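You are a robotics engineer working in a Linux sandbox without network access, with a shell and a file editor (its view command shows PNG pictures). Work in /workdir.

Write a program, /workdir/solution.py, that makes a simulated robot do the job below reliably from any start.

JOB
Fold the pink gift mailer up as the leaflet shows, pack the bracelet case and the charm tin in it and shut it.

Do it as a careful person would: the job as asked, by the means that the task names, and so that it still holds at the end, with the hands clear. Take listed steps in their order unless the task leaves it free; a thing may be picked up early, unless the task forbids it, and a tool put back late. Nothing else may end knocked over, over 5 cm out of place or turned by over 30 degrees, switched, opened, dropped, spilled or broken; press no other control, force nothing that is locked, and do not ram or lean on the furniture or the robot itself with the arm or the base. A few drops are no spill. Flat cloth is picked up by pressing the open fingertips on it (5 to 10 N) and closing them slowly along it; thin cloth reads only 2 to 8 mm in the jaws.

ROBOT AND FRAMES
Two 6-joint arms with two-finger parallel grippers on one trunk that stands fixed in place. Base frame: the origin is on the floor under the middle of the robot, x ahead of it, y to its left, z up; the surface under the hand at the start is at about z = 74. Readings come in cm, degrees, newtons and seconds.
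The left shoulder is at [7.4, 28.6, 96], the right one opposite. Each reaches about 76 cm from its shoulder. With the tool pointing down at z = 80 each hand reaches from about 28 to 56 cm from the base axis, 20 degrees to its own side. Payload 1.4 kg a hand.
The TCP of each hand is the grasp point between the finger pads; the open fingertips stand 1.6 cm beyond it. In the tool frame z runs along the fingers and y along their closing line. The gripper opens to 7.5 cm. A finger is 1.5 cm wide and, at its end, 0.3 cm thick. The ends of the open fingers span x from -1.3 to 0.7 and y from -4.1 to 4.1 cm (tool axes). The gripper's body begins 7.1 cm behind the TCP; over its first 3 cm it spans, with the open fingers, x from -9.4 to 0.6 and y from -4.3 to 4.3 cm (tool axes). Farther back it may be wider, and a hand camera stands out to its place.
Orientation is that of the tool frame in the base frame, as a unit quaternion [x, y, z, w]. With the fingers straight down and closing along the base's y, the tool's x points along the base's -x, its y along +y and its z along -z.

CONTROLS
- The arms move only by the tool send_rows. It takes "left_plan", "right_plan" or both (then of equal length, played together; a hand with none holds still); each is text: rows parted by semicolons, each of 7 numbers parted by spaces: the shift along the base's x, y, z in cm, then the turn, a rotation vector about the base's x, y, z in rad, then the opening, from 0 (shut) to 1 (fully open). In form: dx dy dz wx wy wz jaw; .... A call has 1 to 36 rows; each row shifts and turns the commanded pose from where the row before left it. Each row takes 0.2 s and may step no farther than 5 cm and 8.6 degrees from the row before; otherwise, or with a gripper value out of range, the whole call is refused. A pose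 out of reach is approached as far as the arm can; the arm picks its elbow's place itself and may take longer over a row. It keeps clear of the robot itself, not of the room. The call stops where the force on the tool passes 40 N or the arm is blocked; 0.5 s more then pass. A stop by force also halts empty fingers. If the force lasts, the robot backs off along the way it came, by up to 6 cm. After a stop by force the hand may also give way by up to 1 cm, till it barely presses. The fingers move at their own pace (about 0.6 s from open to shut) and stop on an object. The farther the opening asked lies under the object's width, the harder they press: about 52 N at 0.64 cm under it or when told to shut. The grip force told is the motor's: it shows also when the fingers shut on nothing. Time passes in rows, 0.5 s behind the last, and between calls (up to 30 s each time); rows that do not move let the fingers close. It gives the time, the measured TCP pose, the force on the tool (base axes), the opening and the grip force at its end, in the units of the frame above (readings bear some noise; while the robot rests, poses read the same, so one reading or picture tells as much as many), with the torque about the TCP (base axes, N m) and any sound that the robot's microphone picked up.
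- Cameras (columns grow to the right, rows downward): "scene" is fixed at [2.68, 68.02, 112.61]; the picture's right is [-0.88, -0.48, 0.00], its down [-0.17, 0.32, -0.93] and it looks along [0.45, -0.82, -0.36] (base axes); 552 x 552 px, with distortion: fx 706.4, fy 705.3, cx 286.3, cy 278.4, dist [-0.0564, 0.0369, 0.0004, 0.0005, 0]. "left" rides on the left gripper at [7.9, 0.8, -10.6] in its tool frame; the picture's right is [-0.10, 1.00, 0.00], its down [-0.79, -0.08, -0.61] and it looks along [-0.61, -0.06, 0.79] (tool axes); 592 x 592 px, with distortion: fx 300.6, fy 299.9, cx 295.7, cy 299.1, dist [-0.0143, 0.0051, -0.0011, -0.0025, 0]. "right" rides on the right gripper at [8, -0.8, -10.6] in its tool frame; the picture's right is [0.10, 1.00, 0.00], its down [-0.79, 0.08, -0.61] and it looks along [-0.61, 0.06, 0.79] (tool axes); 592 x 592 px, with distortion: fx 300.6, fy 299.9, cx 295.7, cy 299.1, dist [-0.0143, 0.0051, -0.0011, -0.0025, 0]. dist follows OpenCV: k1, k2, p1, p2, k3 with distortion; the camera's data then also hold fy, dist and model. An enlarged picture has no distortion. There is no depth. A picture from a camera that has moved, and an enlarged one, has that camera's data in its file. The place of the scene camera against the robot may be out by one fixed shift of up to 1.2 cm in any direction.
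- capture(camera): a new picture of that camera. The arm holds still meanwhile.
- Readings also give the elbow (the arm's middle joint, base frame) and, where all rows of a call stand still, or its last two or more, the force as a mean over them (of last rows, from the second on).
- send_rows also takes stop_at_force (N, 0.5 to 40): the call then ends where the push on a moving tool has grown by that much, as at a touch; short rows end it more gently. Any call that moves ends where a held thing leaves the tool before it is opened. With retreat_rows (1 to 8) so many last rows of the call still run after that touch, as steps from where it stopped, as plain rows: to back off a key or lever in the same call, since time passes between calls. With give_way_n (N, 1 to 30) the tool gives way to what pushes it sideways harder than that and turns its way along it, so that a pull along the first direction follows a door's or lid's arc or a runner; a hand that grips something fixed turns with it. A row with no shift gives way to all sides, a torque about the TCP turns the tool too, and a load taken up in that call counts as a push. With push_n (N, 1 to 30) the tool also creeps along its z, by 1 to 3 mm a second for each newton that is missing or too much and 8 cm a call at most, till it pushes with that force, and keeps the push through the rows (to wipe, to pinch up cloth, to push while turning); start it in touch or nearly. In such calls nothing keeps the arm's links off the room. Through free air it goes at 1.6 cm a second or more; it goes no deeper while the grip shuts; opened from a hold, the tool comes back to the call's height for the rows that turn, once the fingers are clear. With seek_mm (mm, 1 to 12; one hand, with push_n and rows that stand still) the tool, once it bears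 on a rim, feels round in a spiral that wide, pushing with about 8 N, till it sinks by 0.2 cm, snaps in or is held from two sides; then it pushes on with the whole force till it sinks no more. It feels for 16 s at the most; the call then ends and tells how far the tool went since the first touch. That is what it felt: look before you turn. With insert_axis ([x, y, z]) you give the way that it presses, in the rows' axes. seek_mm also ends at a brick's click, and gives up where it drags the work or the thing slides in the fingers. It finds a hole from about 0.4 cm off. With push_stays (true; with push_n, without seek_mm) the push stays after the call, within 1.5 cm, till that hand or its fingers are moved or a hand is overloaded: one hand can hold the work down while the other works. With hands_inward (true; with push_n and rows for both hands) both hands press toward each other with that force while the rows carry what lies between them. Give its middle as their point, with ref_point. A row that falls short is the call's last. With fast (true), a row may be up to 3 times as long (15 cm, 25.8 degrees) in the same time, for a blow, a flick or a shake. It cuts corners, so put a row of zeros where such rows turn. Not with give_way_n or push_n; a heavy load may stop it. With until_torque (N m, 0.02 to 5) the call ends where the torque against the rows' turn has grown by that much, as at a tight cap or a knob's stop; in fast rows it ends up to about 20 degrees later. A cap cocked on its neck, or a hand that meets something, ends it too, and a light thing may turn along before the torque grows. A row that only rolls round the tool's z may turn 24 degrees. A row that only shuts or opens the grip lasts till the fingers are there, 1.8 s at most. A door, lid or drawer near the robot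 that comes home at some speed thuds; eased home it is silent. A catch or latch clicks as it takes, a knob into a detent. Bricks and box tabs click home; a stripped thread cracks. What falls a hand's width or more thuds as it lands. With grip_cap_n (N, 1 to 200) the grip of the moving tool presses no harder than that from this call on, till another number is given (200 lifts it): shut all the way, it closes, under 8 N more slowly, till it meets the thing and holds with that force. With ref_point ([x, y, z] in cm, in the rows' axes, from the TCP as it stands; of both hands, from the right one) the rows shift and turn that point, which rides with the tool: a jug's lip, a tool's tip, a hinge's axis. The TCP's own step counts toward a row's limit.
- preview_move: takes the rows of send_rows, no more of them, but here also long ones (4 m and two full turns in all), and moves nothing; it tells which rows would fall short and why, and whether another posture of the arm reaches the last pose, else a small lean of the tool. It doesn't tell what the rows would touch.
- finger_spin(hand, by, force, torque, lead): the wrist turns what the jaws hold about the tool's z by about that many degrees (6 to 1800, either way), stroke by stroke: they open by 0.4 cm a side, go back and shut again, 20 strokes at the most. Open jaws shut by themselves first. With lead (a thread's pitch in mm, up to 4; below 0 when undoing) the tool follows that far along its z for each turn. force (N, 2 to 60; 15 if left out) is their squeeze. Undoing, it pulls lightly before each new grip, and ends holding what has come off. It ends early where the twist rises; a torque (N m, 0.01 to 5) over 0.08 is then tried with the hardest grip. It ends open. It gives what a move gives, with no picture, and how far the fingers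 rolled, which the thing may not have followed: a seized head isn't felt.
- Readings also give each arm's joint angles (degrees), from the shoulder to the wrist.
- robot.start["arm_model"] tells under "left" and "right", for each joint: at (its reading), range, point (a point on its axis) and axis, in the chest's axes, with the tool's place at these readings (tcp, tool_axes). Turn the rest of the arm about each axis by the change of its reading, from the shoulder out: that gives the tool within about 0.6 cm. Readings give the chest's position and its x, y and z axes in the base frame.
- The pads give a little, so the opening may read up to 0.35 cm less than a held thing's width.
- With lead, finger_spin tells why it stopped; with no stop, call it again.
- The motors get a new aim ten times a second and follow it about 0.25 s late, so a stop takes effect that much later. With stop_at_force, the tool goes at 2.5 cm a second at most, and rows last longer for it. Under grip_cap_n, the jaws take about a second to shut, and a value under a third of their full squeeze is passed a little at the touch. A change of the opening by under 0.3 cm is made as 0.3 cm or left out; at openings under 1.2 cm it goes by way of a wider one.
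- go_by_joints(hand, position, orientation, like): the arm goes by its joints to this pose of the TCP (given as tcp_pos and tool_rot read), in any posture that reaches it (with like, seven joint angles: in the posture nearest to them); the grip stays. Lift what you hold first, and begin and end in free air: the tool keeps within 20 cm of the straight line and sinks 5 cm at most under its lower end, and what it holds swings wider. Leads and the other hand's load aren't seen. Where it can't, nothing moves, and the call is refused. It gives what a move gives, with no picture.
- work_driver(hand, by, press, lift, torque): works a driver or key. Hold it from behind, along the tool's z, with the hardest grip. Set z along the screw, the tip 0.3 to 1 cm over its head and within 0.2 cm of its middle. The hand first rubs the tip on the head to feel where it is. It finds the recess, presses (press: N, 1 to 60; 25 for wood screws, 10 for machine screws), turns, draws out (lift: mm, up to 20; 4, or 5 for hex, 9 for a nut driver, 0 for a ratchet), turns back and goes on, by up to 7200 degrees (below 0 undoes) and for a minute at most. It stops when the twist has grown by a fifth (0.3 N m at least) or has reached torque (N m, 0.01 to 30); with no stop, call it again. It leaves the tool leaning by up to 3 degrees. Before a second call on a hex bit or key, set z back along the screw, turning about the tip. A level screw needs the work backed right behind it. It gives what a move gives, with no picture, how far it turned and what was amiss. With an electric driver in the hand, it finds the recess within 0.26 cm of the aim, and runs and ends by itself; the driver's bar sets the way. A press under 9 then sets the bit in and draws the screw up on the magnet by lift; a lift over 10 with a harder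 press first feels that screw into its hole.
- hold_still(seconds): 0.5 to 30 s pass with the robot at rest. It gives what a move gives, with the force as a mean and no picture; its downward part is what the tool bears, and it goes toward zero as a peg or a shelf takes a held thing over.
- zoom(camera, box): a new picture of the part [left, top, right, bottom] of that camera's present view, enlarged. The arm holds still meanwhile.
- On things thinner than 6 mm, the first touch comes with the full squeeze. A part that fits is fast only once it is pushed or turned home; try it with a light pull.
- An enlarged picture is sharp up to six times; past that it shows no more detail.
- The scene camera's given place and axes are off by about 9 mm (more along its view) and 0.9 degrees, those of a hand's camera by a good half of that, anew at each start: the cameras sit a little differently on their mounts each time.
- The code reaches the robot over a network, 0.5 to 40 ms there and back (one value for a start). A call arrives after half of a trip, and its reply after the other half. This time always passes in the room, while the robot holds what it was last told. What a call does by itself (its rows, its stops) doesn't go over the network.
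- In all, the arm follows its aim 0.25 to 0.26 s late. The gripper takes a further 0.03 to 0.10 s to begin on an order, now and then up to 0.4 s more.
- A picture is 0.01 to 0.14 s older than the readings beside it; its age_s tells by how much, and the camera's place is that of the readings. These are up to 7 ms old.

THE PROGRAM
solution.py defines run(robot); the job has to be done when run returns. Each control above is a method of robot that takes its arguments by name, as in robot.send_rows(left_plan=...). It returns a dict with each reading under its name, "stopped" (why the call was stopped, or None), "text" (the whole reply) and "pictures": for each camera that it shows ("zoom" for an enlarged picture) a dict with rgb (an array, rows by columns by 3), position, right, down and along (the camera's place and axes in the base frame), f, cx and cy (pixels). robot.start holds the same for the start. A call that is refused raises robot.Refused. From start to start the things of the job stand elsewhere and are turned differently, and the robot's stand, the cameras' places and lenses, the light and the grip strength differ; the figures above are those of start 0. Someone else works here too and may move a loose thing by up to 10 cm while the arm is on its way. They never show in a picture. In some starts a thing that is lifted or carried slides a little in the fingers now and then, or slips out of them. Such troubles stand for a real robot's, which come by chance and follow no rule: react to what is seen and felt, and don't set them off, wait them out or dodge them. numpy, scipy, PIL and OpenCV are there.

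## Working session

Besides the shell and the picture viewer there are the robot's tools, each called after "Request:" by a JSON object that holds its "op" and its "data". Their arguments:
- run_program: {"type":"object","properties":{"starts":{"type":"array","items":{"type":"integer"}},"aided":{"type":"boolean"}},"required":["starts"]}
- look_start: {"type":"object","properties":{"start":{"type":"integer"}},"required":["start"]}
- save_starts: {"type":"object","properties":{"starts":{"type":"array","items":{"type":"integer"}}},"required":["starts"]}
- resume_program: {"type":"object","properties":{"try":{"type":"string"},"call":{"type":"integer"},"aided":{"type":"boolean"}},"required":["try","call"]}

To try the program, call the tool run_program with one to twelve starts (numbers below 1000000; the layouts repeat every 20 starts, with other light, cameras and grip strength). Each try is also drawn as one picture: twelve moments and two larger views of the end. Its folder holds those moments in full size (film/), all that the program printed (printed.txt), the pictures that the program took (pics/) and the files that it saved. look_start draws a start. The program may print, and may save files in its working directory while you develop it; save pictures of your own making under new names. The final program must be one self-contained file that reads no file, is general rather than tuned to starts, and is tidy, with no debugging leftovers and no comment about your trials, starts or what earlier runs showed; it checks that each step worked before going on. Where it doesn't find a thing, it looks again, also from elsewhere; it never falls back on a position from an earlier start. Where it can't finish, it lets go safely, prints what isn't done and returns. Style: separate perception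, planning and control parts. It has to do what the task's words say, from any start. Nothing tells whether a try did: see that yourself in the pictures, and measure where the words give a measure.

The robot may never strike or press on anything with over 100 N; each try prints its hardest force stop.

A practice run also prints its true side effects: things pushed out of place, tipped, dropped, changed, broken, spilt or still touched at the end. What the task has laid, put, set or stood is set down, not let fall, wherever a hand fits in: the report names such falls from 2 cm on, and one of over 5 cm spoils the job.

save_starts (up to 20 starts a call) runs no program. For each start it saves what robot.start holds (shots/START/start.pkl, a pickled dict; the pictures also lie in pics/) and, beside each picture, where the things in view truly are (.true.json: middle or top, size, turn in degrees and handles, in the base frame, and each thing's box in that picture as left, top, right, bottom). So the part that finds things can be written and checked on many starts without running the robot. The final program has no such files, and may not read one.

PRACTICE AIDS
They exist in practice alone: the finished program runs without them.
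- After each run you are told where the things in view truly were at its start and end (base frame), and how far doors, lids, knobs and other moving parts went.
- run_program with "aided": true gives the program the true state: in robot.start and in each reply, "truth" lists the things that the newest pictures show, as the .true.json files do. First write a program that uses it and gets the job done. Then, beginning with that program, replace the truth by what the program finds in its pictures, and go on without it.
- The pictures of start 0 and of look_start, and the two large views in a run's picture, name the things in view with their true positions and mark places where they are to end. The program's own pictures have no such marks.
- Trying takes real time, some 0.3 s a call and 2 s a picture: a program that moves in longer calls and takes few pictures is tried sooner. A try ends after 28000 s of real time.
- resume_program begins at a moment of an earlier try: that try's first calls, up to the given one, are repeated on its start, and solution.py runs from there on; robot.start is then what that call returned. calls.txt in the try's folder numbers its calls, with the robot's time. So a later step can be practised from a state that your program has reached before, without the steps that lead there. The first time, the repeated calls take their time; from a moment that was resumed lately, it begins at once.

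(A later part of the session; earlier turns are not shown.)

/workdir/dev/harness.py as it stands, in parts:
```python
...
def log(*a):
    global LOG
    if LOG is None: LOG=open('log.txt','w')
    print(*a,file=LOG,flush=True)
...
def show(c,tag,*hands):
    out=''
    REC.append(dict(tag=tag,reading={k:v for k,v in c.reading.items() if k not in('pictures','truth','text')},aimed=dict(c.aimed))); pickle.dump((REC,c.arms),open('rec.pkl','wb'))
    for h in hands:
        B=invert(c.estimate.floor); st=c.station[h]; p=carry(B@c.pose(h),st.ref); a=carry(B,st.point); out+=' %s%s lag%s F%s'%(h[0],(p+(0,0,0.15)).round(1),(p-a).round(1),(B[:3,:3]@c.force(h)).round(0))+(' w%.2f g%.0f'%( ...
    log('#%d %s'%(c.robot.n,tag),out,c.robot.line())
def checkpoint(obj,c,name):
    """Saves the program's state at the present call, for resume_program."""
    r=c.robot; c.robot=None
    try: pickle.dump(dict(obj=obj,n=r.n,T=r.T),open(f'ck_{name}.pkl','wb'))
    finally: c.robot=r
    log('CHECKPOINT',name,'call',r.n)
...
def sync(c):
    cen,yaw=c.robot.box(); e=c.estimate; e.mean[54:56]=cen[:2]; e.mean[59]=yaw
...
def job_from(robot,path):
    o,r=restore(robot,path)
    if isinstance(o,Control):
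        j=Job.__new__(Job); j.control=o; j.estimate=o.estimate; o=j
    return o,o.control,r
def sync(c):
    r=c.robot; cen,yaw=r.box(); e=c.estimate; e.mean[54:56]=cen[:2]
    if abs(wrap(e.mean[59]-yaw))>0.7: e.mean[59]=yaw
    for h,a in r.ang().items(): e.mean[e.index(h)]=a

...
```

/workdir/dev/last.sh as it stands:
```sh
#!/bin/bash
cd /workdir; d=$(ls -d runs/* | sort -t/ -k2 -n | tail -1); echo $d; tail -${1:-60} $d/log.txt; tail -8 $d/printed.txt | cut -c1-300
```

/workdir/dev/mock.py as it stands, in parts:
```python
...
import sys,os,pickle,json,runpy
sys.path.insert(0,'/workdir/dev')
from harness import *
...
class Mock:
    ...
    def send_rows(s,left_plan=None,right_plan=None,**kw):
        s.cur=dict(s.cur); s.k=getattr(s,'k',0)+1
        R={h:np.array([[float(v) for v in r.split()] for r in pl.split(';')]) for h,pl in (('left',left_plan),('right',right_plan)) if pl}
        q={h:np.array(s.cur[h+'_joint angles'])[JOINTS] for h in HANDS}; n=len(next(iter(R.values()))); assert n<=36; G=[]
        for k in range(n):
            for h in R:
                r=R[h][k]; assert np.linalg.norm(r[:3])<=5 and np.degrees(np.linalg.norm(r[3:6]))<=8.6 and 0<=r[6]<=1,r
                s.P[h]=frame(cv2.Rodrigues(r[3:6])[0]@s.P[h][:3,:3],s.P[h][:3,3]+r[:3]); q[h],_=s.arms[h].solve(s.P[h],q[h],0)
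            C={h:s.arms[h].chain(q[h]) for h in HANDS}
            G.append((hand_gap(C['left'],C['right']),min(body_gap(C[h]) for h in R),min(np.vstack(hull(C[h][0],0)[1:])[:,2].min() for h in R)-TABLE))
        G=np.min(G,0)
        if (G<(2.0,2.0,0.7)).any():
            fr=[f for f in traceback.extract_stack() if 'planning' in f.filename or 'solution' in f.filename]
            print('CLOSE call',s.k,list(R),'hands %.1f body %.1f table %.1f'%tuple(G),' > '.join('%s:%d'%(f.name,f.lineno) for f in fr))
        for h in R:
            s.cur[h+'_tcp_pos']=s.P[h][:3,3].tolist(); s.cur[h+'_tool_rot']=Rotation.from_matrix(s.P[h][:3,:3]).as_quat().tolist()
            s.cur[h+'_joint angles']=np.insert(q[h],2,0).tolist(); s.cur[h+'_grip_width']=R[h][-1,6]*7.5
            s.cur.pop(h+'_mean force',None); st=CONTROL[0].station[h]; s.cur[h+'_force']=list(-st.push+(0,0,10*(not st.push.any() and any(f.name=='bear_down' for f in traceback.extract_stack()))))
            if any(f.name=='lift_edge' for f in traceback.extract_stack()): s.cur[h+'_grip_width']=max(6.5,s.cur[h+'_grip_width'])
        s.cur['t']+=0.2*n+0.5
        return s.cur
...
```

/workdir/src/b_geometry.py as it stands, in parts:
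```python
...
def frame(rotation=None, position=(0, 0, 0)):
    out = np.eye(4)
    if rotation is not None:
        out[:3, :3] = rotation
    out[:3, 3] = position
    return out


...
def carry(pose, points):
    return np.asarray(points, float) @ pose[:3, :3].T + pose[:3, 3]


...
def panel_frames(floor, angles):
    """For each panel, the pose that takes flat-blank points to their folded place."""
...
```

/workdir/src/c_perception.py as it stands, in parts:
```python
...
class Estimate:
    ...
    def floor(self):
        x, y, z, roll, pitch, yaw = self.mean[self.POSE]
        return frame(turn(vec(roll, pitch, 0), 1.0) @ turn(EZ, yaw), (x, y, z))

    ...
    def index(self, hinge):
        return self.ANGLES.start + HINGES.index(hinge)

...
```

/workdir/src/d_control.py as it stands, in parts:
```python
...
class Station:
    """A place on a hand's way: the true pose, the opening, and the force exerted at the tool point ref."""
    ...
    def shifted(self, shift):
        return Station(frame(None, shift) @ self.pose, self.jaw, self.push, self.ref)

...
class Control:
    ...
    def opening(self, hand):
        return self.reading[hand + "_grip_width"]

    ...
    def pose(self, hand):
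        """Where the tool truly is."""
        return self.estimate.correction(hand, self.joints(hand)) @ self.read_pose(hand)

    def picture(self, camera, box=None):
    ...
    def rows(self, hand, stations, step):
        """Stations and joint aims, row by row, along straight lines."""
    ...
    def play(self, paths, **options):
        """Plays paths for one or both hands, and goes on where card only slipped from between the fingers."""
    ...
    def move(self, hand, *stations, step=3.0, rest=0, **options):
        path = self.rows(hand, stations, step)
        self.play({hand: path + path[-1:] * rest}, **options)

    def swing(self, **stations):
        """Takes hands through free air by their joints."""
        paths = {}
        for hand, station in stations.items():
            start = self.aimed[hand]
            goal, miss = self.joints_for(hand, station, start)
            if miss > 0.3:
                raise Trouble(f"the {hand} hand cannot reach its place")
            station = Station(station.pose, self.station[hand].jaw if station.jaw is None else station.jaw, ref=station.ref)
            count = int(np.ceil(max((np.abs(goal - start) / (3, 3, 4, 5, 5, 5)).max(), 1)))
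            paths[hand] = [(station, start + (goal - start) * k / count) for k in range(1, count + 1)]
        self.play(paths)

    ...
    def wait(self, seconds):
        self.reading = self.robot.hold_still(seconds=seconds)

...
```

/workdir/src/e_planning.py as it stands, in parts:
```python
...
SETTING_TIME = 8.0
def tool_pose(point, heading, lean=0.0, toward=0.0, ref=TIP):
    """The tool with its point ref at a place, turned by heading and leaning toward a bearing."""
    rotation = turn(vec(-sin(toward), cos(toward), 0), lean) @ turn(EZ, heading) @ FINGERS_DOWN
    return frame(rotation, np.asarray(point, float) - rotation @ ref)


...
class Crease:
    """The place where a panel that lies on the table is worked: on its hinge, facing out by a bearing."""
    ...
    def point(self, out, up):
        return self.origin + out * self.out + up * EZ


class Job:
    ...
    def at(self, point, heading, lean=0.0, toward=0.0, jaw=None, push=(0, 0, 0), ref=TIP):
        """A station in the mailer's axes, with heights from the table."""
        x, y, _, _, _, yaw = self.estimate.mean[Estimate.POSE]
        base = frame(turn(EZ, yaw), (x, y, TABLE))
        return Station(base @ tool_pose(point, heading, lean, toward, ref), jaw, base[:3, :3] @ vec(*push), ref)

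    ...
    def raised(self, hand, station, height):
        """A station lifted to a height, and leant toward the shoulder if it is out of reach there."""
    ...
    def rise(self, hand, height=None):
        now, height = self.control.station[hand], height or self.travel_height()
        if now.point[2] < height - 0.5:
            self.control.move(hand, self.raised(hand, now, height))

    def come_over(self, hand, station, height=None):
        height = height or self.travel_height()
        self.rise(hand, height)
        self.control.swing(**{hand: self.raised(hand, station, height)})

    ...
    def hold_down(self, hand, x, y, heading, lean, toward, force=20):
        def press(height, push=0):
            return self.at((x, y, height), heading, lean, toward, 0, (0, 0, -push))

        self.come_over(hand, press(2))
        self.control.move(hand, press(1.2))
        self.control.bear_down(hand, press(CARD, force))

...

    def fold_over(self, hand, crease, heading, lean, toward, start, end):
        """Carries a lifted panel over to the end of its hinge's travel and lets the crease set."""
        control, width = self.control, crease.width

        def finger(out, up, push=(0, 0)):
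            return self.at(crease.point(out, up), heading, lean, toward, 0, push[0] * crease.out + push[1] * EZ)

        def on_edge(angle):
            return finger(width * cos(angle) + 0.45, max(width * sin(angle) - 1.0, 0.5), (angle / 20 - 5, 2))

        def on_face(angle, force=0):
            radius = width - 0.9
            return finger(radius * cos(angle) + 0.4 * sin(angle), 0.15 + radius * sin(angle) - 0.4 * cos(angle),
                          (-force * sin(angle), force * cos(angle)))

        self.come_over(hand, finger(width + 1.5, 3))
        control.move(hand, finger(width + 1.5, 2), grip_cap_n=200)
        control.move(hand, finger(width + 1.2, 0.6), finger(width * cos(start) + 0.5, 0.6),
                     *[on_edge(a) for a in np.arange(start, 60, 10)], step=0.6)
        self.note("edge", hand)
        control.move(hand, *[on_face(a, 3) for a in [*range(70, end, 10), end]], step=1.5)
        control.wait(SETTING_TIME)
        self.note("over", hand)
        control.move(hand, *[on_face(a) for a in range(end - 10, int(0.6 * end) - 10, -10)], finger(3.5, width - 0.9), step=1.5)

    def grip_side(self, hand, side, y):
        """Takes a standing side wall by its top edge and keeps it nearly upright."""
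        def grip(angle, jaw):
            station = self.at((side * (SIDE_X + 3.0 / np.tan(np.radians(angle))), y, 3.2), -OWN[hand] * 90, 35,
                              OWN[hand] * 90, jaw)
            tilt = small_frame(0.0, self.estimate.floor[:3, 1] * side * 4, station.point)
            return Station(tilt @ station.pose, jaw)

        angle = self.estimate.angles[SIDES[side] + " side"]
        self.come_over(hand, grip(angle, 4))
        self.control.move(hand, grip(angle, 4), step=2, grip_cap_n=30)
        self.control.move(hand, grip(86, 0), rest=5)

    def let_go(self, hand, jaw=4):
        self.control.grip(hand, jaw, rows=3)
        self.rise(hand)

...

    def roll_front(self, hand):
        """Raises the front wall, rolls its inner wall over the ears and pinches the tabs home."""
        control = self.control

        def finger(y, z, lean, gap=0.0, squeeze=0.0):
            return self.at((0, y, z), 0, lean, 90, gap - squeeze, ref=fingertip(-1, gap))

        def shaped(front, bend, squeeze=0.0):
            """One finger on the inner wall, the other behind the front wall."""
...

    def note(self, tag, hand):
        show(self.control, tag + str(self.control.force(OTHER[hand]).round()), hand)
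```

```bash
cd /workdir && for r in 008 023 026 032 034 036 038; do echo "== $r"; tail -n +3 runs/${r}_start14/solution.py | cut -c1-260; done
```

```text
== 008
def run(robot):
    c=Control(Spy(robot)); e=c.estimate
    calibrate(c); checkpoint(c,c,'cal')
    B=e.floor
    for h,s in (('left',1),('right',-1)):
        for at,hd,ln,tw in [((0,s*3),-s*40,0,0),((0,s*3),-s*90,30,s*90),((-10,s*3),-s*90,30,180)]:
            c.move(h,B@tool((*at,3),hd,ln,tw)); c.move(h,B@tool((*at,1),hd,ln,tw),step=1,rest=2); show(c,'above',h)
            for z in (0.4,0,-0.4,-0.8,-1.4):
                c.move(h,B@tool((*at,z),hd,ln,tw),rest=3); show(c,'z%.1f'%z,h)
            c.move(h,B@tool((*at,4),hd,ln,tw))
        c.move(h,B@tool((0,s*10,12),-s*60),tool((26,s*38,92),-s*20))
== 023
def run(robot):
    j,c,r=job_from(robot,'/workdir/runs/008_start14/ck_cal.pkl')
    def look(t): c.picture('scene'); sync(c); show(c,t)
    look('start'); j.park('right')
    j.lift_edge('left',Crease(0,INNER_Y,90,5.47),0,30); look('inner')
    for s in (1,-1):
        j.lift_edge('left',Crease(s*SIDE_X,3,90-s*90,5.73),-90); look('lift')
    j.rise('left')
    for s in (1,-1):
        j.come_over('left',j.at((s*15,6,3),-90,22,90,0))
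        if s==1: j.hold_down('right',0,-6,70,25,-100)
        j.fold_over('left',Crease(s*SIDE_X,5.5,90-s*90,5.73),-90,22,90+5*s,max(j.estimate.angles[SIDES[s]+' side'],15)); look('side')
    j.rise('left'); checkpoint(j,c,'sides')
== 026
def run(robot):
    j,c,r=job_from(robot,'/workdir/runs/023_start14/ck_sides.pkl')
    def look(t): c.picture('scene'); sync(c); show(c,t)
    look('start')
    for end,sw,ho in ((1,'left','right'),(-1,'right','left')):
        for s in (1,-1):
            j.come_over(sw,j.at((s*11,end*13,9),-end*90,35,end*90,0))
            j.grip_side(ho,s,-end*4); look('grip'); show(c,'grip',ho)
            j.fold_ear(sw,s,end); j.rise(sw); j.let_go(ho); look('ear')
    checkpoint(j,c,'ears')
== 032
def run(robot):
    j,c,r=job_from(robot,'/workdir/runs/026_start14/ck_ears.pkl')
    def look(t): c.picture('scene'); sync(c); show(c,t)
    look('start')
    j.come_over('left',j.at((0,21,9),0,52,90,0)); look('start')
    def grip(x,z,jaw,push=0): return j.at((-x,-2.5,z),90,32,-90,jaw,(0,0,-push))
    j.come_over('right',grip(9.3,8,4)); c.move('right',grip(9.3,1.6,4),step=2,grip_cap_n=40)
    c.move('right',grip(8.65,1.3,0),rest=5); show(c,'grip','right')
    c.bear_down('right',grip(8.65,0.3,0,15)); show(c,'down','right'); look('held')
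    h='left'
    def finger(y,z,lean,gap=0.0,sq=0.0): return j.at((0,y,z),0,lean,90,gap-sq,ref=fingertip(-1,gap))
    j.come_over(h,finger(21.5,2,48)); c.move(h,finger(21.5,2,48),grip_cap_n=60)
    c.move(h,finger(20.5,0.5,48),finger(18.8,0.5,48),finger(18.0,1.6,48),step=0.6); j.note('under',h)
    c.move(h,finger(16.6,5.7,48),finger(13,8.8,48),finger(9,10.2,48,3),step=0.8); j.note('up',h)
    checkpoint(j,c,'up')
    def arc(slope,extra=0.0,sq=0):
        lean=np.interp(slope,(130,180,270),(48,30,0)); rad=4.3
        cen=vec(np.interp(slope,(180,270),(7.3,7.0)),np.interp(slope,(180,270),(6.3,5.85)))
        spot=cen+rad*vec(cos(slope),sin(slope))+0.3*vec(sin(slope),-cos(slope))
        gap=(7.95-spot[0])/cos(lean)-0.24+extra
        return finger(*spot,lean,np.clip(gap,3 if slope<180 else 0,7.5),sq)
    for s in (115,130,145,160,172,182,190,197,204):
        c.move(h,arc(s,0.8),step=0.7); j.note('arc%d'%s,h)
    checkpoint(j,c,'stall')
    if r.ang()['far side']<86:
        c.move('right',grip(8.65,1.3,0)); c.grip('right',3,rows=4); j.note('released',h)
        c.move('right',grip(8.65,8.5,3),step=2)
        def push(x,z): return j.at((x,-3,z),90,32,-90,0)
        c.move('right',push(11.5,8.5),push(11.5,4.0),step=2.5)
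        for x in (10,9.3,8.7,8.2):
            c.move('right',push(x,4.0),step=0.6); show(c,'push%.1f'%x,'right','left')
    for s in (215,228,242,256,270):
        c.move(h,arc(s),step=0.7); j.note('arc%d'%s,h)
        if s==242:
            st=c.station['right']; c.move('right',Station(st.pose,3).shifted(0.8*EZ),rest=3); c.move('right',c.station['right'].shifted(vec(0,-5,9))); j.note('right off',h)
    c.move(h,arc(270,0,1.0),rest=5); j.note('pinch',h)
    j.let_go(h,3); j.note('free',h)
    look('end')
    checkpoint(j,c,'front')
== 034
def run(robot):
    j,c,r=job_from(robot,'/workdir/runs/032_start14/ck_stall.pkl')
    def look(t): c.picture('scene'); sync(c); show(c,t)
    h='left'
    def finger(y,z,lean,gap=0.0,sq=0.0): return j.at((0,y,z),0,lean,90,gap-sq,ref=fingertip(-1,gap))
    def arc(slope,extra=0.0,sq=0):
        lean=np.interp(slope,(130,180,270),(48,30,0)); rad=np.interp(slope,(204,270),(4.3,3.6))
        cen=vec(np.interp(slope,(180,270),(7.3,7.0)),np.interp(slope,(180,270),(6.3,5.85)))
        spot=cen+rad*vec(cos(slope),sin(slope))+0.3*vec(sin(slope),-cos(slope))
        gap=(7.95-spot[0])/cos(lean)-0.24+extra
        return finger(*spot,lean,np.clip(gap,3 if slope<180 else 0,7.5),sq)
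    look('start')
    for s in (220,236,250,260):
        c.move(h,arc(s,0.9),step=0.7); j.note('arc%d'%s,h)
    def mid(z,jaw,lean=0): return j.at((0,7.35,z),0,lean,90,jaw)
    c.move(h,mid(2.5,1.3),rest=3,grip_cap_n=8); j.note('near',h)
    checkpoint(j,c,'near')
    c.move(h,mid(2.5,0.3),rest=5); j.note('pinch',h)
    for z in (1.8,1.2,0.7):
        c.move(h,mid(z,0.3),step=0.5); j.note('slide',h)
    if r.ang()['roll']<80:
      for cap in (5,15):
        c.move(h,mid(0.7,1.4),rest=2,grip_cap_n=cap); c.move(h,mid(4,1.4),step=1); j.note('up',h)
        c.move(h,mid(4,0.3),rest=5); j.note('pinch',h)
        for z in (3,2,1):
            c.move(h,mid(z,0.3),step=0.5); j.note('slide',h)
        if r.ang()['roll']>80: break
    c.grip(h,2.5,rows=4); j.note('open',h)
    c.grip(h,6,rows=4); j.note('open',h)
    j.rise(h); j.note('free',h)
    st=c.station['right']; c.move('right',Station(st.pose,3).shifted(0.8*EZ),rest=3); c.move('right',c.station['right'].shifted(vec(0,-3,9))); j.note('right off',h)
    look('end')
    checkpoint(j,c,'front')
== 036
def run(robot):
    j,c,r=job_from(robot,'/workdir/runs/034_start14/ck_near.pkl')
    def look(t): c.picture('scene'); sync(c); show(c,t)
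    h='left'
    def mid(x,z,jaw,lean=0): return j.at((x,7.3,z),0,lean,0,jaw)
    look('start')
    c.move(h,mid(0,1.8,1.25),rest=4,grip_cap_n=60,step=0.6); j.note('near',h)
    st=c.station['right']; c.move('right',Station(st.pose,3).shifted(0.8*EZ),rest=3); c.move('right',c.station['right'].shifted(vec(0,0,8))); j.note('right off',h)
    def top(z,push=0): return j.at((-5.5,7.9,z),-45,45,-105,0,(0,0,-push))
    c.swing(right=top(11).shifted((0,-6,0))); c.move('right',top(8))
    checkpoint(j,c,'top')
    for z in (7.0,6.5,6.1,5.7,5.3,4.9,4.5,4.1,3.7):
        c.move('right',top(z),step=0.5); j.note('press','right')
        if c.force('right')[2]>26: break
    c.picture('scene',(200,230,420,450))
    for jaw in (1.7,2.2,1.2,0.8,1.3):
        c.move(h,mid(0,1.8,jaw),rest=4); show(c,'jaw','left','right')
    c.move('right',top(9)); j.note('off',h)
    c.grip(h,2.5,rows=4); j.note('open',h)
    c.grip(h,6,rows=4); j.note('open',h)
    c.move('right',top(11).shifted((0,-8,0)))
    j.rise(h); j.note('free',h)
    look('end')
    checkpoint(j,c,'front')
== 038
def run(robot):
    j,c,r=job_from(robot,'/workdir/runs/036_start14/ck_top.pkl')
    def look(t): c.picture('scene'); sync(c); show(c,t)
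    h='left'
    def mid(x,z,jaw,lean=0): return j.at((x,7.3,z),0,lean,0,jaw)
    def top(z,push=0,y=7.7): return j.at((-5.5,y,z),-45,45,-105,0,(0,-push*0.2,-push))
    look('start')
    c.move(h,mid(0,1.8,0.2),rest=5,grip_cap_n=10); show(c,'jaw','left')
    c.move('right',top(6.5),step=0.5); j.note('press','right')
    for p in (6,12,18,24,30):
        c.move('right',top(6.2,p),step=0.5,rest=1); j.note('press%d'%p,'right')
        if c.force('right')[2]>28: break
    c.picture('scene',(200,230,420,450))
    for jaw,cap in ((1.7,60),(2.2,60),(0.2,10),(0.2,30),(1.3,60)):
        c.move(h,mid(0,1.8,jaw),rest=5,grip_cap_n=cap); show(c,'jaw','left','right')
    c.move('right',top(6.5),top(9)); j.note('off',h)
    c.grip(h,2.5,rows=4); j.note('open',h)
    c.grip(h,6,rows=4); j.note('open',h)
    c.move('right',top(11).shifted((0,-8,0)))
    j.rise(h); j.note('free',h)
    look('end')
    checkpoint(j,c,'front')
```

```bash
cd /workdir && python3 - <<'E'
import re
p='src/e_planning.py'; s=open(p).read()
a=s.index('    def fold_over('); b=s.index('    def grip_side(')
s=s[:a]+'''    def fold_over(self, hand, crease, heading, lean, toward, start, end):
        """Carries a lifted panel over, well past upright, and lets the crease set."""
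        control, width = self.control, crease.width

        def finger(out, up, push=(0, 0)):
            return self.at(crease.point(out, up), heading, lean, toward, 0, push[0] * crease.out + push[1] * EZ)

        def on_edge(angle):
            return finger(width * cos(angle) + 0.45, max(width * sin(angle) - 1.0, 0.5), (angle / 20 - 5, 2))

        def on_face(angle, force=0):
            radius = width - np.interp(angle, (100, 150), (0.9, 1.5))
            return finger(radius * cos(angle) + 0.3 * sin(angle), 0.15 + radius * sin(angle) - 0.3 * cos(angle),
                          (-force * sin(angle), force * cos(angle)))

        self.come_over(hand, finger(width + 1.5, 3))
        control.move(hand, finger(width + 1.5, 2), grip_cap_n=200)
        control.move(hand, finger(width + 1.2, 0.6), finger(width * cos(start) + 0.5, 0.6),
                     *[on_edge(a) for a in np.arange(start, 60, 10)], step=0.6)
        self.note("edge", hand)
        control.move(hand, *[on_face(a, 3) for a in [*range(70, end, 10), end]], step=1.5)
        control.wait(SETTING_TIME)
        self.note("over", hand)
        control.move(hand, *[on_face(a) for a in range(end - 10, int(0.6 * end) - 10, -10)], finger(3.5, width - 0.9), step=1.5)

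'''+s[b:]
a=s.index('    def roll_front('); b=s.index('    def note(')
s=s[:a]+'''    def pinch_front(self):
        """The left hand holds the tray down by its front wall."""
        def pinch(z, jaw, push=0):
            return self.at((0, 7.3, z), 0, jaw=jaw, push=(0, 0, -push))

        self.come_over("left", pinch(8, 4))
        self.control.move("left", pinch(3.8, 4), step=2, grip_cap_n=30)
        self.control.grip("left", 0)
        self.control.move("left", pinch(3.8, 0, 5))

    def lid_point(self, panel, y, back, lid, flap=0.0, out=0.0):
        """A point on the middle line of a panel behind the floor, so far off its outer face (mailer axes)."""
        angles = dict(self.estimate.angles, back=back, lid=lid, flap=flap)
        return carry(panel_frames(frame(None, EZ * CARD / 2), angles)[panel], (0, y, -out))

    def lift_lid(self):
        """Lifts the lid by its flap till it stays off the table."""
        control, flap = self.control, self.estimate.angles["flap"]

        def grip(back, jaw, depth=2.3):
            lid = min(back / 2, 8)
            return self.at(self.lid_point("flap", FLAP_END + depth, back, lid, flap), 0, 90 - flap - back - lid, -90, jaw)

        self.come_over("right", grip(0, 3, -2))
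        control.move("right", grip(0, 3, -2), grip(0, 3), step=1.5, grip_cap_n=30)
        control.grip("right", 0)
        self.note("flap gripped", "right")
        control.move("right", *[grip(back, 0) for back in range(5, 51, 5)], step=1.5)
        control.wait(4)
        self.note("lid lifted", "right")
        control.move("right", *[grip(back, 0) for back in range(45, 20, -5)], step=1.5)
        control.grip("right", 3, rows=3)
        control.move("right", grip(25, 3, -3))

    def behind_lid(self, back, lid, radius, lean=48):
        """The right fingertips on the lid's outer face, so far from its hinge."""
        return self.at(self.lid_point("lid", LID_Y - radius, back, lid, out=0.45), 0, lean, -90, 0)

    def raise_back(self):
        """Takes the lid from below and pushes the back wall upright."""
        control, angles, lean = self.control, self.estimate.angles, 48
        along, under = vec(0, sin(lean), -cos(lean)), vec(0, -cos(lean), -sin(lean))

        def under_end(back, clear=0.65):
            return self.at(self.lid_point("lid", FLAP_Y, back, max(angles["lid"], 6)) + 2 * along + clear * under, 0, lean, -90, 0)

        start = angles["back"]
        self.come_over("right", under_end(start, 3).shifted(self.estimate.floor[:3, 1] * -3))
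        control.move("right", under_end(start, 3).shifted(self.estimate.floor[:3, 1] * -3), under_end(start, 2))
        control.move("right", *[under_end(back) for back in np.arange(start, 65, 6)], step=1.5)
        self.note("under", "right")
        control.move("right", self.behind_lid(68, 8, 11.5), self.behind_lid(76, 8, 7), self.behind_lid(84, 8, 4.5),
                     self.behind_lid(90, 10, 4.5), step=1.5)
        self.note("back up", "right")

'''+s[b:]
open(p,'w').write(s)
E
sed -i 's/if (G<(2.0,2.0,0.7)).any()/if (G<(4.0,2.0,0.7)).any()/' dev/mock.py
cat > solution.py <<'E'
import sys,re; sys.path.insert(0,'/workdir/dev')
from harness import *
def run(robot):
    j,c,r=job_from(robot,'/workdir/runs/041_start14/ck_lifted.pkl')
    mock=type(robot).__name__=='Mock'
    def look(t,**a):
        c.picture('scene'); sync(c); show(c,t)
        if mock:
            for k,v in a.items(): j.estimate.mean[j.estimate.index(k.replace('_',' '))]=v
    look('start')
    far,near,flap=Crease(WING_X,-23.5,0,4.9),Crease(-WING_X,-23.5,180,4.9),Crease(0,FLAP_Y,-90,4.78)
    j.come_over('right',j.at((15,-23.5,3),90,32,-90))
    j.hold_down('left',0,-14.5,-90,36,90,18); look('held')
    j.fold_over('right',far,90,32,-90,15,145); look('far')
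    j.rise('right',7.5); c.move('right',j.at((0,-26,7.5),90,32,-90),j.at((-14,-23.5,7.5),90,32,-90))
    j.fold_over('right',near,90,32,-90,15,150); look('near')
    j.rise('right',7.5); c.move('right',j.at((0,-30,7.5),70,32,-90))
    j.fold_over('right',flap,0,25,-90,15,112); look('flap',flap=63)
    j.rise('right'); j.rise('left'); look('end',flap=63)
    checkpoint(j,c,'wings')
    j.pinch_front(); look('pinch',flap=63); show(c,'pinch','left')
    j.lift_lid(); look('lid',back=20,flap=63)
    j.raise_back(); c.wait(5); look('up',back=90,flap=63)
    c.move('right',j.behind_lid(76,8,7),j.behind_lid(68,8,11.5),j.behind_lid(60,5,13.5),j.behind_lid(45,3,14.5),j.behind_lid(35,3,18),step=1.5)
    j.let_go('left'); look('free')
    checkpoint(j,c,'back')
E
python3 dev/mock.py 14 runs/041_start14/ck_lifted.pkl
```

```text
CLOSE call 12 ['right'] hands 8.5 body 0.8 table 7.3 run:15
CLOSE call 13 ['right'] hands 13.4 body 0.8 table 11.5 run:16 > fold_over:139 > come_over:70 > rise:66
CLOSE call 14 ['right'] hands 13.8 body 0.2 table 11.6 run:16 > fold_over:139 > come_over:71
CLOSE call 15 ['right'] hands 12.3 body 0.1 table 4.6 run:16 > fold_over:140
CLOSE call 16 ['right'] hands 9.8 body 0.2 table 3.1 run:16 > fold_over:141Traceback (most recent call last):
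  File "/workdir/dev/mock.py", line 54, in <module>
    runpy.run_path('/workdir/solution.py')['run'](Mock(int(sys.argv[1]),sys.argv[2] if len(sys.argv)>2 else None)); print('mock ok')
    ~~~~~~~~~~~~~~~~~~~~~~~~~~~~~~~~~~~~~~~~~~~~~^^^^^^^^^^^^^^^^^^^^^^^^^^^^^^^^^^^^^^^^^^^^^^^^^^^^^^^^^^^^^^^^^
  File "/workdir/solution.py", line 22, in run
    j.lift_lid(); look('lid',back=20,flap=63)
    ~~~~~~~~~~^^
  File "/workdir/src/e_planning.py", line 212, in lift_lid
    control.move("right", *[grip(back, 0) for back in range(5, 51, 5)], step=1.5)
    ~~~~~~~~~~~~^^^^^^^^^^^^^^^^^^^^^^^^^^^^^^^^^^^^^^^^^^^^^^^^^^^^^^^^^^^^^^^^^
  File "/workdir/src/d_control.py", line 167, in move
    path = self.rows(hand, stations, step)
  File "/workdir/src/d_control.py", line 113, in rows
    raise Trouble(f"the {hand} hand cannot reach along its path")
harness.Trouble: the right hand cannot reach along its path
```

```bash
cd /workdir && sed -i 's/for back in range(5, 51, 5)/for back in range(6, 37, 6)/; s/for back in range(45, 20, -5)/for back in (30, 24, 18)/; s/grip(25, 3, -3)/grip(18, 3, -3)/' src/e_planning.py && sed -i "s/back=20/back=14/" solution.py && python3 dev/mock.py 14 runs/041_start14/ck_lifted.pkl 2>&1 | tail -12
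```

```text
CLOSE call 12 ['right'] hands 8.5 body 0.8 table 7.3 run:15
CLOSE call 13 ['right'] hands 13.4 body 0.8 table 11.5 run:16 > fold_over:139 > come_over:70 > rise:66
CLOSE call 14 ['right'] hands 13.8 body 0.2 table 11.6 run:16 > fold_over:139 > come_over:71
CLOSE call 15 ['right'] hands 12.3 body 0.1 table 4.6 run:16 > fold_over:140
CLOSE call 16 ['right'] hands 9.8 body 0.2 table 3.1 run:16 > fold_over:141
mock ok
```

Request:
{"op": "resume_program", "data": {"try": "041_start14", "call": 303, "aided": true}}

```text
start 14: the program crashed; ended at 626 s after 56 calls; force stops 1, the hardest at 40 N; side effects: gift mailer front is still touched; gift mailer inner is still touched; picture: runs/043_start14/film.png
truly, at the start (base frame, cm): pink gift mailer middle [38.2, 3.9, 74.1], turned 177.0 degrees; bracelet case middle [41.8, -40.7, 74.9], turned 24.0 degrees; pink gift mailer inside top [38.2, 3.7, 74.3], turned 177.0 degrees; charm tin middle [38.3, 33.7, 74.8], turned -66.0 degrees; pink gift mailer wall top middle [38.8, 17.6, 74.1], turned to -0.0 degrees (shut 90.0, open 0.0); pink gift mailer front wall middle [38.7, 14.4, 74.1], turned to -0.0 degrees (shut 90.0, open 0.0); pink gift mailer inner wall middle [38.9, 20.7, 74.1], turned to -0.0 degrees (shut 90.0, open 0.0); pink gift mailer right front ear middle [27.2, 14.6, 74.1], turned to -0.0 degrees (shut 90.0, open 0.0); pink gift mailer left front ear middle [50.1, 13.6, 74.1], turned to -0.0 degrees (shut 90.0, open 0.0); pink gift mailer right lid wing middle [26.8, -16.5, 74.1], turned to 0.0 degrees (shut 90.0, open 0.0); pink gift mailer right side middle [26.7, 4.4, 74.1], turned to -0.0 degrees (shut 90.0, open 0.0); pink gift mailer lid middle [37.2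, -16.6, 74.1], turned to 0.0 degrees (shut 90.0, open 0.0); pink gift mailer right back ear middle [26.2, -5.9, 74.1], turned to 0.0 degrees (shut 90.0, open 0.0); pink gift mailer back wall middle [37.7, -6.7, 74.1], turned to -0.0 degrees (shut 90.0, open 0.0); pink gift mailer lid flap middle [36.8, -26.2, 74.1], turned to 0.0 degrees (shut 90.0, open 0.0); pink gift mailer left side middle [49.7, 3.3, 74.1], turned to -0.0 degrees (shut 90.0, open 0.0)
truly, at the end (base frame, cm): pink gift mailer middle [37.4, 3.6, 74.2], turned -180.0 degrees; bracelet case middle [41.8, -40.7, 74.9], turned 24.0 degrees; pink gift mailer inside top [37.4, 3.4, 74.4], turned -180.0 degrees; charm tin middle [38.3, 33.7, 74.8], turned -66.0 degrees; pink gift mailer wall top middle [37.4, 11.0, 79.8], turned to 90.9 degrees (shut 90.0, open 0.0); pink gift mailer inner wall middle [37.4, 10.6, 77.0], turned to 89.5 degrees (shut 90.0, open 0.0); pink gift mailer front wall middle [37.4, 11.3, 77.0], turned to 89.6 degrees (shut 90.0, open 0.0); pink gift mailer lid flap middle [37.4, -24.4, 79.7], turned to 60.4 degrees (shut 90.0, open 0.0); pink gift mailer right front ear middle [31.7, 10.9, 77.0], turned to 89.6 degrees (shut 90.0, open 0.0); pink gift mailer lid middle [37.4, -16.8, 75.8], turned to 14.3 degrees (shut 90.0, open 0.0); pink gift mailer right side middle [28.7, 3.6, 77.1], turned to 89.3 degrees (shut 90.0, open 0.0); pink gift mailer left side middle [46.1, 3.6, 77.1], turned to 89.4 degrees (shut 90.0, open 0.0); pink gift mailer right lid wing middle [28.6, -16.6, 77.9], turned to 74.6 degrees (shut 90.0, open 0.0); pink gift mailer left lid wing middle [45.9, -16.6, 78.0], turned to 83.5 degrees (shut 90.0, open 0.0); pink gift mailer left back ear middle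 [43.2, -4.1, 77.2], turned to 82.4 degrees (shut 90.0, open 0.0); pink gift mailer right back ear middle [31.6, -4.5, 77.2], turned to 74.3 degrees (shut 90.0, open 0.0)
truly, parts that move: pink gift mailer wall top turns from 90 (shut) to 0 (open) degrees: -0 at the start, -0 to 91.9 on the way, 90.9 at the end; pink gift mailer front wall turns from 90 (shut) to 0 (open) degrees: -0 at the start, -0 to 90.4 on the way, 89.6 at the end; pink gift mailer inner wall turns from 90 (shut) to 0 (open) degrees: -0 at the start, -0 to 89.5 on the way, 89.5 at the end; pink gift mailer right front ear turns from 90 (shut) to 0 (open) degrees: -0 at the start, -0 to 89.6 on the way, 89.6 at the end; pink gift mailer left front ear turns from 90 (shut) to 0 (open) degrees: -0 at the start, -0 to -0 on the way, -0 at the end; pink gift mailer right lid wing turns from 90 (shut) to 0 (open) degrees: 0 at the start, 0 to 127.2 on the way, 74.6 at the end; pink gift mailer right side turns from 90 (shut) to 0 (open) degrees: -0 at the start, -0 to 89.5 on the way, 89.3 at the end; pink gift mailer lid turns from 90 (shut) to 0 (open) degrees: 0 at the start, 0 to 36.5 on the way, 14.3 at the end
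Traceback (most recent call last):
  File "solution.py", line 23, in run
    j.raise_back(); c.wait(5); look('up',back=90,flap=63)
    ~~~~~~~~~~~~^^
  File "/workdir/src/e_planning.py", line 233, in raise_back
    control.move("right", under_end(start, 3).shifted(self.estimate.floor[:3, 1] * -3), under_end(start, 2))
    ~~~~~~~~~~~~^^^^^^^^^^^^^^^^^^^^^^^^^^^^^^^^^^^^^^^^^^^^^^^^^^^^^^^^^^^^^^^^^^^^^^^^^^^^^^^^^^^^^^^^^^^^
  File "/workdir/src/d_control.py", line 168, in move
    self.play({hand: path + path[-1:] * rest}, **options)
    ~~~~~~~~~^^^^^^^^^^^^^^^^^^^^^^^^^^^^^^^^^^^^^^^^^^^^
  File "/workdir/dev/harness.py", line 85, in _spy_play
    _play(self,paths,**kw)
    ~~~~~^^^^^^^^^^^^^^^^^
  File "/workdir/src/d_control.py", line 161, in play
    raise Trouble(f"a move was cut short: {fault}")
harness.Trouble: a move was cut short: stopped in row 6 (right hand): the force on the tool passed its limit at 40 N (the readings are from after the stop); the commanded pose is now the measured one
```

```bash
cd /workdir && dev/last.sh | cut -c1-200
```

```text
runs/043_start14
#304 start  box 37.5 3.4 74.1 y0 t0 | F=90 R=92 I=87 Fl=27 fS=90 fFE=90? fBE=82 fW=27 nS=90 nFE=90? nBE=74 nW=22
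#315 held  box 37.3 3.7 74.1 y0 t0 | 
#318 edge[-1.  3. 19.]  r[ 11.3 -23.8   2.6] lag[-0.2 -0.3 -0.4] F[10. -0. -4.] | L=2 fW=58
#320 over[-1.  2. 18.]  r[  5.9 -24.1   2. ] lag[ 0.4 -0.6 -0.3] F[ 3. -2.  3.] box 37.4 3.7 74.2 y-1 t0 | L=0 fW=141
#322 far  | fW=84
#327 edge[-1.  1. 18.]  r[-11.6 -23.7   2.8] lag[-0.1 -0.2 -0.3] F[-2.  2. -6.] | nW=52
#329 over[-0.  1. 17.]  r[ -7.  -23.9   1.9] lag[-1.6 -0.4 -0.3] F[-7. -0.  6.] box 37.4 3.6 74.2 y0 t0 | nW=127
#331 near  | nW=75
#336 edge[-0.  2. 18.]  r[ -0.3 -30.8   2.8] lag[-0.3  0.  -0.2] F[ 5. -4. -3.] | Fl=47
#338 over[-0.  1. 17.]  r[ -0.3 -26.9   3.4] lag[-0.3 -0.4 -0.4] F[ 4. -4. -1.] | Fl=106
#340 flap  | Fl=61
#343 end  | 
CHECKPOINT wings call 343
#348 pinch  | I=89
#348 pinch  l[-0.2  7.5  3.7] lag[-0.1  0.1 -0.1] F[-3.  2.  5.] w0.90 g27 | 
#351 flap gripped[-4.  1.  6.]  r[ -0.1 -28.9   2.2] lag[-0.1 -0.  -0.1] F[-1. -0.  3.] w0.23 g34 | Fl=59
#353 lid lifted[ 4. -1.  6.]  r[ -0.  -21.9  15.4] lag[-0.   0.1 -0.4] F[-6. -3. -3.] w0.23 g33 box 37.4 3.6 74.4 y0 t2 | F=90 B=11 L=36 Fl=54
#357 lid  box 37.4 3.6 74.2 y0 t1 | R=91 B=-2 L=14 Fl=60
  STOP 359 stopped in row 6 (right hand): the force on the tool passed its limit at 40 N (the reading [0.4, -0.1, 2.3] [1.8, 1.1, 2.0]
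    self.play({hand: path + path[-1:] * rest}, **options)
    ~~~~~~~~~^^^^^^^^^^^^^^^^^^^^^^^^^^^^^^^^^^^^^^^^^^^^
  File "/workdir/dev/harness.py", line 85, in _spy_play
    _play(self,paths,**kw)
    ~~~~~^^^^^^^^^^^^^^^^^
  File "/workdir/src/d_control.py", line 161, in play
    raise Trouble(f"a move was cut short: {fault}")
harness.Trouble: a move was cut short: stopped in row 6 (right hand): the force on the tool passed its limit at 40 N (the readings are from after the stop); the commanded pose is now the measured one
```

```bash
cd /workdir && python3 - <<'E'
p='src/d_control.py'; s=open(p).read()
s=s.replace('''    def swing(self''','''    def settle(self, hand, station, tries=3, within=0.15):
        """Shifts the aim till the tool has caught up with a station that it trails."""
        shift = np.zeros(3)
        for _ in range(tries):
            miss = station.point - carry(self.pose(hand), station.ref)
            if np.linalg.norm(miss) < within:
                break
            shift += np.clip(0.8 * miss, -1, 1)
            self.move(hand, station.shifted(shift), step=1.0)

    def move_both(self, step=3.0, **stations):
        """Moves both hands so that they pass their stations together."""
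        for pair in zip(*stations.values()):
            self.play({hand: self.rows(hand, [station], step) for hand, station in zip(stations, pair)})

    def swing(self''')
open(p,'w').write(s)
p='src/e_planning.py'; s=open(p).read()
s=s.replace('''            return finger(radius * cos(angle) + 0.3 * sin(angle), 0.15 + radius * sin(angle) - 0.3 * cos(angle),
                          (-force * sin(angle), force * cos(angle)))''','''            return finger(radius * cos(angle), CARD / 2 + radius * sin(angle), (-force * sin(angle), force * cos(angle)))''')
s=s.replace('''        control.wait(SETTING_TIME)
        self.note("over", hand)''','''        control.settle(hand, on_face(end, 3))
        control.wait(SETTING_TIME)
        self.note("over", hand)''')
a=s.index('    def raise_back('); b=s.index('    def note(')
s=s[:a]+'''    def raise_back(self):
        """Takes the lid from below and pushes the back wall upright."""
        control, angles, lean = self.control, self.estimate.angles, 48
        along, under = vec(0, sin(lean), -cos(lean)), vec(0, -cos(lean), -sin(lean))

        def finger(point):
            return self.at(np.maximum(point, (0, -99, 0.7)), 0, lean, -90, 0)

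        def under_end(rise):
            end = self.lid_point("lid", FLAP_Y, angles["back"] + 0.6 * rise, angles["lid"] + 0.4 * rise)
            return end + 2 * along + 0.65 * under

        start = under_end(0) + (0, -0.5, -0.7)
        self.come_over("right", finger(start - 7 * EY))
        control.move("right", finger(start - 7 * EY + EZ), finger(start - 4 * EY), finger(start), step=2)
        rises = np.arange(0, 76 - angles["back"] - angles["lid"], 6)
        for k in range(0, len(rises), 3):
            control.move("right", *[finger(under_end(rise)) for rise in rises[k:k + 3]], step=1.5)
            self.note("under", "right")
        for point in ((0, -14, 14), (0, -11.4, 10), (0, -10, 5), (0, -8.2, 5)):
            control.move("right", finger(point), step=1.5)
            self.note("push", "right")
        control.settle("right", finger((0, -8.2, 5)), tries=1)
        self.note("back up", "right")

'''+s[b:]
open(p,'w').write(s)
E
cat > solution.py <<'E'
import sys,re; sys.path.insert(0,'/workdir/dev')
from harness import *
def run(robot):
    j,c,r=job_from(robot,'/workdir/runs/041_start14/ck_lifted.pkl')
    mock=type(robot).__name__=='Mock'
    def look(t,**a):
        c.picture('scene'); sync(c); show(c,t)
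        if mock:
            for k,v in a.items(): j.estimate.mean[j.estimate.index(k.replace('_',' '))]=v
    look('start')
    far,near,flap=Crease(WING_X,-23.5,0,4.9),Crease(-WING_X,-23.5,180,4.9),Crease(0,FLAP_Y,-90,4.78)
    j.come_over('right',j.at((15,-23.5,3),90,32,-90))
    j.hold_down('left',0,-14.5,-90,36,90,18); look('held')
    j.fold_over('right',far,90,32,-90,15,153); look('far')
    j.rise('right',7.5); c.move('right',j.at((0,-26,7.5),90,32,-90),j.at((-14,-23.5,7.5),90,32,-90))
    j.fold_over('right',near,90,32,-90,15,153); look('near')
    j.rise('right',7.5); c.move('right',j.at((0,-30,7.5),70,32,-90))
    j.fold_over('right',flap,0,25,-90,15,110); look('flap',flap=63)
    j.rise('right'); j.rise('left'); look('end',flap=63)
    checkpoint(j,c,'wings')
    j.pinch_front(); look('pinch',flap=63); show(c,'pinch','left')
    j.lift_lid(); look('lid',lid=14,flap=63)
    checkpoint(j,c,'lid')
    j.raise_back(); c.wait(5); look('up',back=90,flap=63)
    def f(y,z): return j.at((0,y,z),0,48,-90,0)
    c.move('right',f(-11,5),f(-17,5),f(-26,6),f(-33,7),step=2)
    j.let_go('left'); look('free',back=50,lid=10,flap=63)
    checkpoint(j,c,'back')
    # pack
    for name,h,hd_put,put in (('bracelet case','right',90,(3.2,-0.2)),('charm tin','left',0,(-3.6,-0.2))):
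        t=r.T[name]; x,y,_=t['centre']; hd=(t['yaw']+60)%180-60 if h=='right' else -20
        def S(p,hd,jaw): return Station(tool_pose(vec(p[0],p[1],TABLE+p[2]),hd),jaw)
        c.move(h,j.raised(h,c.station[h],TABLE+10)); c.swing(**{h:S((x,y,10),hd,7.5)})
        c.move(h,S((x,y,3),hd,7.5),grip_cap_n=200); c.move(h,S((x,y,0.5),hd,7.5),step=1); c.settle(h,S((x,y,0.5),hd,7.5)); show(c,'at',h)
        c.grip(h,0); show(c,'grip',h)
        c.move(h,S((x,y,2.5),hd,0),step=1); show(c,'lift',h)
        def B(x,y,z,jaw=0): return j.at((x,y,z),hd_put,jaw=jaw)
        if h=='right': c.move(h,B(-15.5,-36,2.5),B(-15.5,-3,2.5),B(-15.5,-1,8.5),B(-10,0,8.5))
        else: c.move(h,B(put[0],16,2.5),B(put[0],14,8.5))
        c.move(h,B(*put,8.5)); c.settle(h,B(*put,8.5)); look('over',back=50,lid=10,flap=63)
        c.move(h,B(*put,2),step=2); c.move(h,B(*put,0.8),step=0.6); c.settle(h,B(*put,0.8)); show(c,'down',h)
        c.grip(h,c.opening(h)+1.2,rows=4); c.move(h,B(*put,9,None)); look('put',back=50,lid=10,flap=63); log(r.T[name])
        if h=='right': c.move(h,B(-15.5,0,9,None),B(-15.5,-36,9,None))
    checkpoint(j,c,'packed')
E
python3 dev/mock.py 14 runs/041_start14/ck_lifted.pkl 2>&1 | tail -12
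```

```text
CLOSE call 17 ['right'] hands 12.3 body 0.1 table 4.6 run:16 > fold_over:139
CLOSE call 18 ['right'] hands 9.8 body 0.2 table 3.1 run:16 > fold_over:140
CLOSE call 65 ['right'] hands 2.7 body -0.1 table 10.5 run:38
CLOSE call 66 ['right'] hands -5.1 body 8.1 table 16.8 run:40
CLOSE call 67 ['right'] hands -4.6 body 18.7 table 17.2 run:40
CLOSE call 68 ['right'] hands -3.8 body 18.6 table 10.3 run:41
CLOSE call 69 ['right'] hands -2.3 body 18.6 table 9.1 run:41
CLOSE call 70 ['right'] hands -2.6 body 18.6 table 9.5 run:41
CLOSE call 71 ['right'] hands -2.6 body 18.6 table 9.5 run:42
CLOSE call 72 ['right'] hands -4.2 body 18.6 table 12.1 run:42
CLOSE call 73 ['right'] hands -5.0 body -0.0 table 17.1 run:43
mock ok
```

```bash
cd /workdir && sed -i "s/j.let_go('left'); look('free'/j.let_go('left'); j.park('left'); look('free'/; s/-15.5/-14.3/g" solution.py && python3 dev/mock.py 14 runs/041_start14/ck_lifted.pkl 2>&1 | tail -5
```

```text
CLOSE call 17 ['right'] hands 12.3 body 0.1 table 4.6 run:16 > fold_over:139
CLOSE call 18 ['right'] hands 9.8 body 0.2 table 3.1 run:16 > fold_over:140
CLOSE call 67 ['right'] hands 15.0 body 1.1 table 10.5 run:38
CLOSE call 75 ['right'] hands 14.7 body 1.2 table 17.1 run:43
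mock ok
```

Request:
{"op": "resume_program", "data": {"try": "041_start14", "call": 303, "aided": true}}

```text
start 14: the program crashed; ended at 675 s after 90 calls; force stops 0; side effects: order bracelet is still touched; picture: runs/044_start14/film.png
truly, at the start (base frame, cm): pink gift mailer middle [38.2, 3.9, 74.1], turned 177.0 degrees; bracelet case middle [41.8, -40.7, 74.9], turned 24.0 degrees; pink gift mailer inside top [38.2, 3.7, 74.3], turned 177.0 degrees; charm tin middle [38.3, 33.7, 74.8], turned -66.0 degrees; pink gift mailer wall top middle [38.8, 17.6, 74.1], turned to -0.0 degrees (shut 90.0, open 0.0); pink gift mailer front wall middle [38.7, 14.4, 74.1], turned to -0.0 degrees (shut 90.0, open 0.0); pink gift mailer inner wall middle [38.9, 20.7, 74.1], turned to -0.0 degrees (shut 90.0, open 0.0); pink gift mailer right front ear middle [27.2, 14.6, 74.1], turned to -0.0 degrees (shut 90.0, open 0.0); pink gift mailer left front ear middle [50.1, 13.6, 74.1], turned to -0.0 degrees (shut 90.0, open 0.0); pink gift mailer right lid wing middle [26.8, -16.5, 74.1], turned to 0.0 degrees (shut 90.0, open 0.0); pink gift mailer right side middle [26.7, 4.4, 74.1], turned to -0.0 degrees (shut 90.0, open 0.0); pink gift mailer lid middle [37.2, -16.6, 74.1], turned to 0.0 degrees (shut 90.0, open 0.0); pink gift mailer right back ear middle [26.2, -5.9, 74.1], turned to 0.0 degrees (shut 90.0, open 0.0); pink gift mailer back wall middle [37.7, -6.7, 74.1], turned to -0.0 degrees (shut 90.0, open 0.0); pink gift mailer lid flap middle [36.8, -26.2, 74.1], turned to 0.0 degrees (shut 90.0, open 0.0); pink gift mailer left side middle [49.7, 3.3, 74.1], turned to -0.0 degrees (shut 90.0, open 0.0)
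truly, at the end (base frame, cm): pink gift mailer middle [37.1, 4.7, 74.1], turned 179.0 degrees; bracelet case middle [22.0, -29.9, 76.6], turned 90.0 degrees; pink gift mailer inside top [37.1, 4.6, 74.3], turned 179.0 degrees; charm tin middle [38.3, 33.7, 74.8], turned -66.0 degrees; pink gift mailer right lid wing middle [28.9, -12.1, 81.1], turned to 95.4 degrees (shut 90.0, open 0.0); pink gift mailer lid flap middle [36.8, -17.6, 86.7], turned to 64.6 degrees (shut 90.0, open 0.0); pink gift mailer lid middle [36.8, -13.6, 79.3], turned to 46.3 degrees (shut 90.0, open 0.0); pink gift mailer right back ear middle [31.2, -2.9, 77.0], turned to 81.8 degrees (shut 90.0, open 0.0); pink gift mailer back wall middle [36.9, -5.8, 74.1], turned to 0.0 degrees (shut 90.0, open 0.0); pink gift mailer left lid wing middle [44.9, -12.3, 81.1], turned to 92.9 degrees (shut 90.0, open 0.0); pink gift mailer wall top middle [37.2, 12.1, 79.9], turned to 87.7 degrees (shut 90.0, open 0.0); pink gift mailer front wall middle [37.2, 12.4, 77.0], turned to 89.5 degrees (shut 90.0, open 0.0); pink gift mailer inner wall middle [37.2, 11.7, 77.1], turned to 91.6 degrees (shut 90.0, open 0.0); pink gift mailer left back ear middle [42.7, -3.0, 77.0], turned to 83.1 degrees (shut 90.0, open 0.0); pink gift mailer right side middle [28.4, 4.9, 77.0], turned to 89.3 degrees (shut 90.0, open 0.0); pink gift mailer left side middle [45.8, 4.6, 77.0], turned to 89.4 degrees (shut 90.0, open 0.0)
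truly, parts that move: pink gift mailer wall top turns from 90 (shut) to 0 (open) degrees: -0 at the start, -0 to 91.9 on the way, 87.7 at the end; pink gift mailer front wall turns from 90 (shut) to 0 (open) degrees: -0 at the start, -0 to 90.5 on the way, 89.5 at the end; pink gift mailer inner wall turns from 90 (shut) to 0 (open) degrees: -0 at the start, -0 to 91.6 on the way, 91.6 at the end; pink gift mailer right front ear turns from 90 (shut) to 0 (open) degrees: -0 at the start, -0 to -0 on the way, -0 at the end; pink gift mailer left front ear turns from 90 (shut) to 0 (open) degrees: -0 at the start, -0 to -0 on the way, -0 at the end; pink gift mailer right lid wing turns from 90 (shut) to 0 (open) degrees: 0 at the start, 0 to 160 on the way, 95.4 at the end; pink gift mailer right side turns from 90 (shut) to 0 (open) degrees: -0 at the start, -0 to 89.5 on the way, 89.3 at the end; pink gift mailer lid turns from 90 (shut) to 0 (open) degrees: 0 at the start, 0 to 90.8 on the way, 46.3 at the end
Traceback (most recent call last):
  File "solution.py", line 38, in run
    if h=='right': c.move(h,B(-14.3,-36,2.5),B(-14.3,-3,2.5),B(-14.3,-1,8.5),B(-10,0,8.5))
                   ~~~~~~^^^^^^^^^^^^^^^^^^^^^^^^^^^^^^^^^^^^^^^^^^^^^^^^^^^^^^^^^^^^^^^^^
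  File "/workdir/src/d_control.py", line 168, in move
    self.play({hand: path + path[-1:] * rest}, **options)
    ~~~~~~~~~^^^^^^^^^^^^^^^^^^^^^^^^^^^^^^^^^^^^^^^^^^^^
  File "/workdir/dev/harness.py", line 85, in _spy_play
    _play(self,paths,**kw)
    ~~~~~^^^^^^^^^^^^^^^^^
  File "/workdir/src/d_control.py", line 161, in play
    raise Trouble(f"a move was cut short: {fault}")
harness.Trouble: a move was cut short: right hand out of reach, approached as far as the arm can
```

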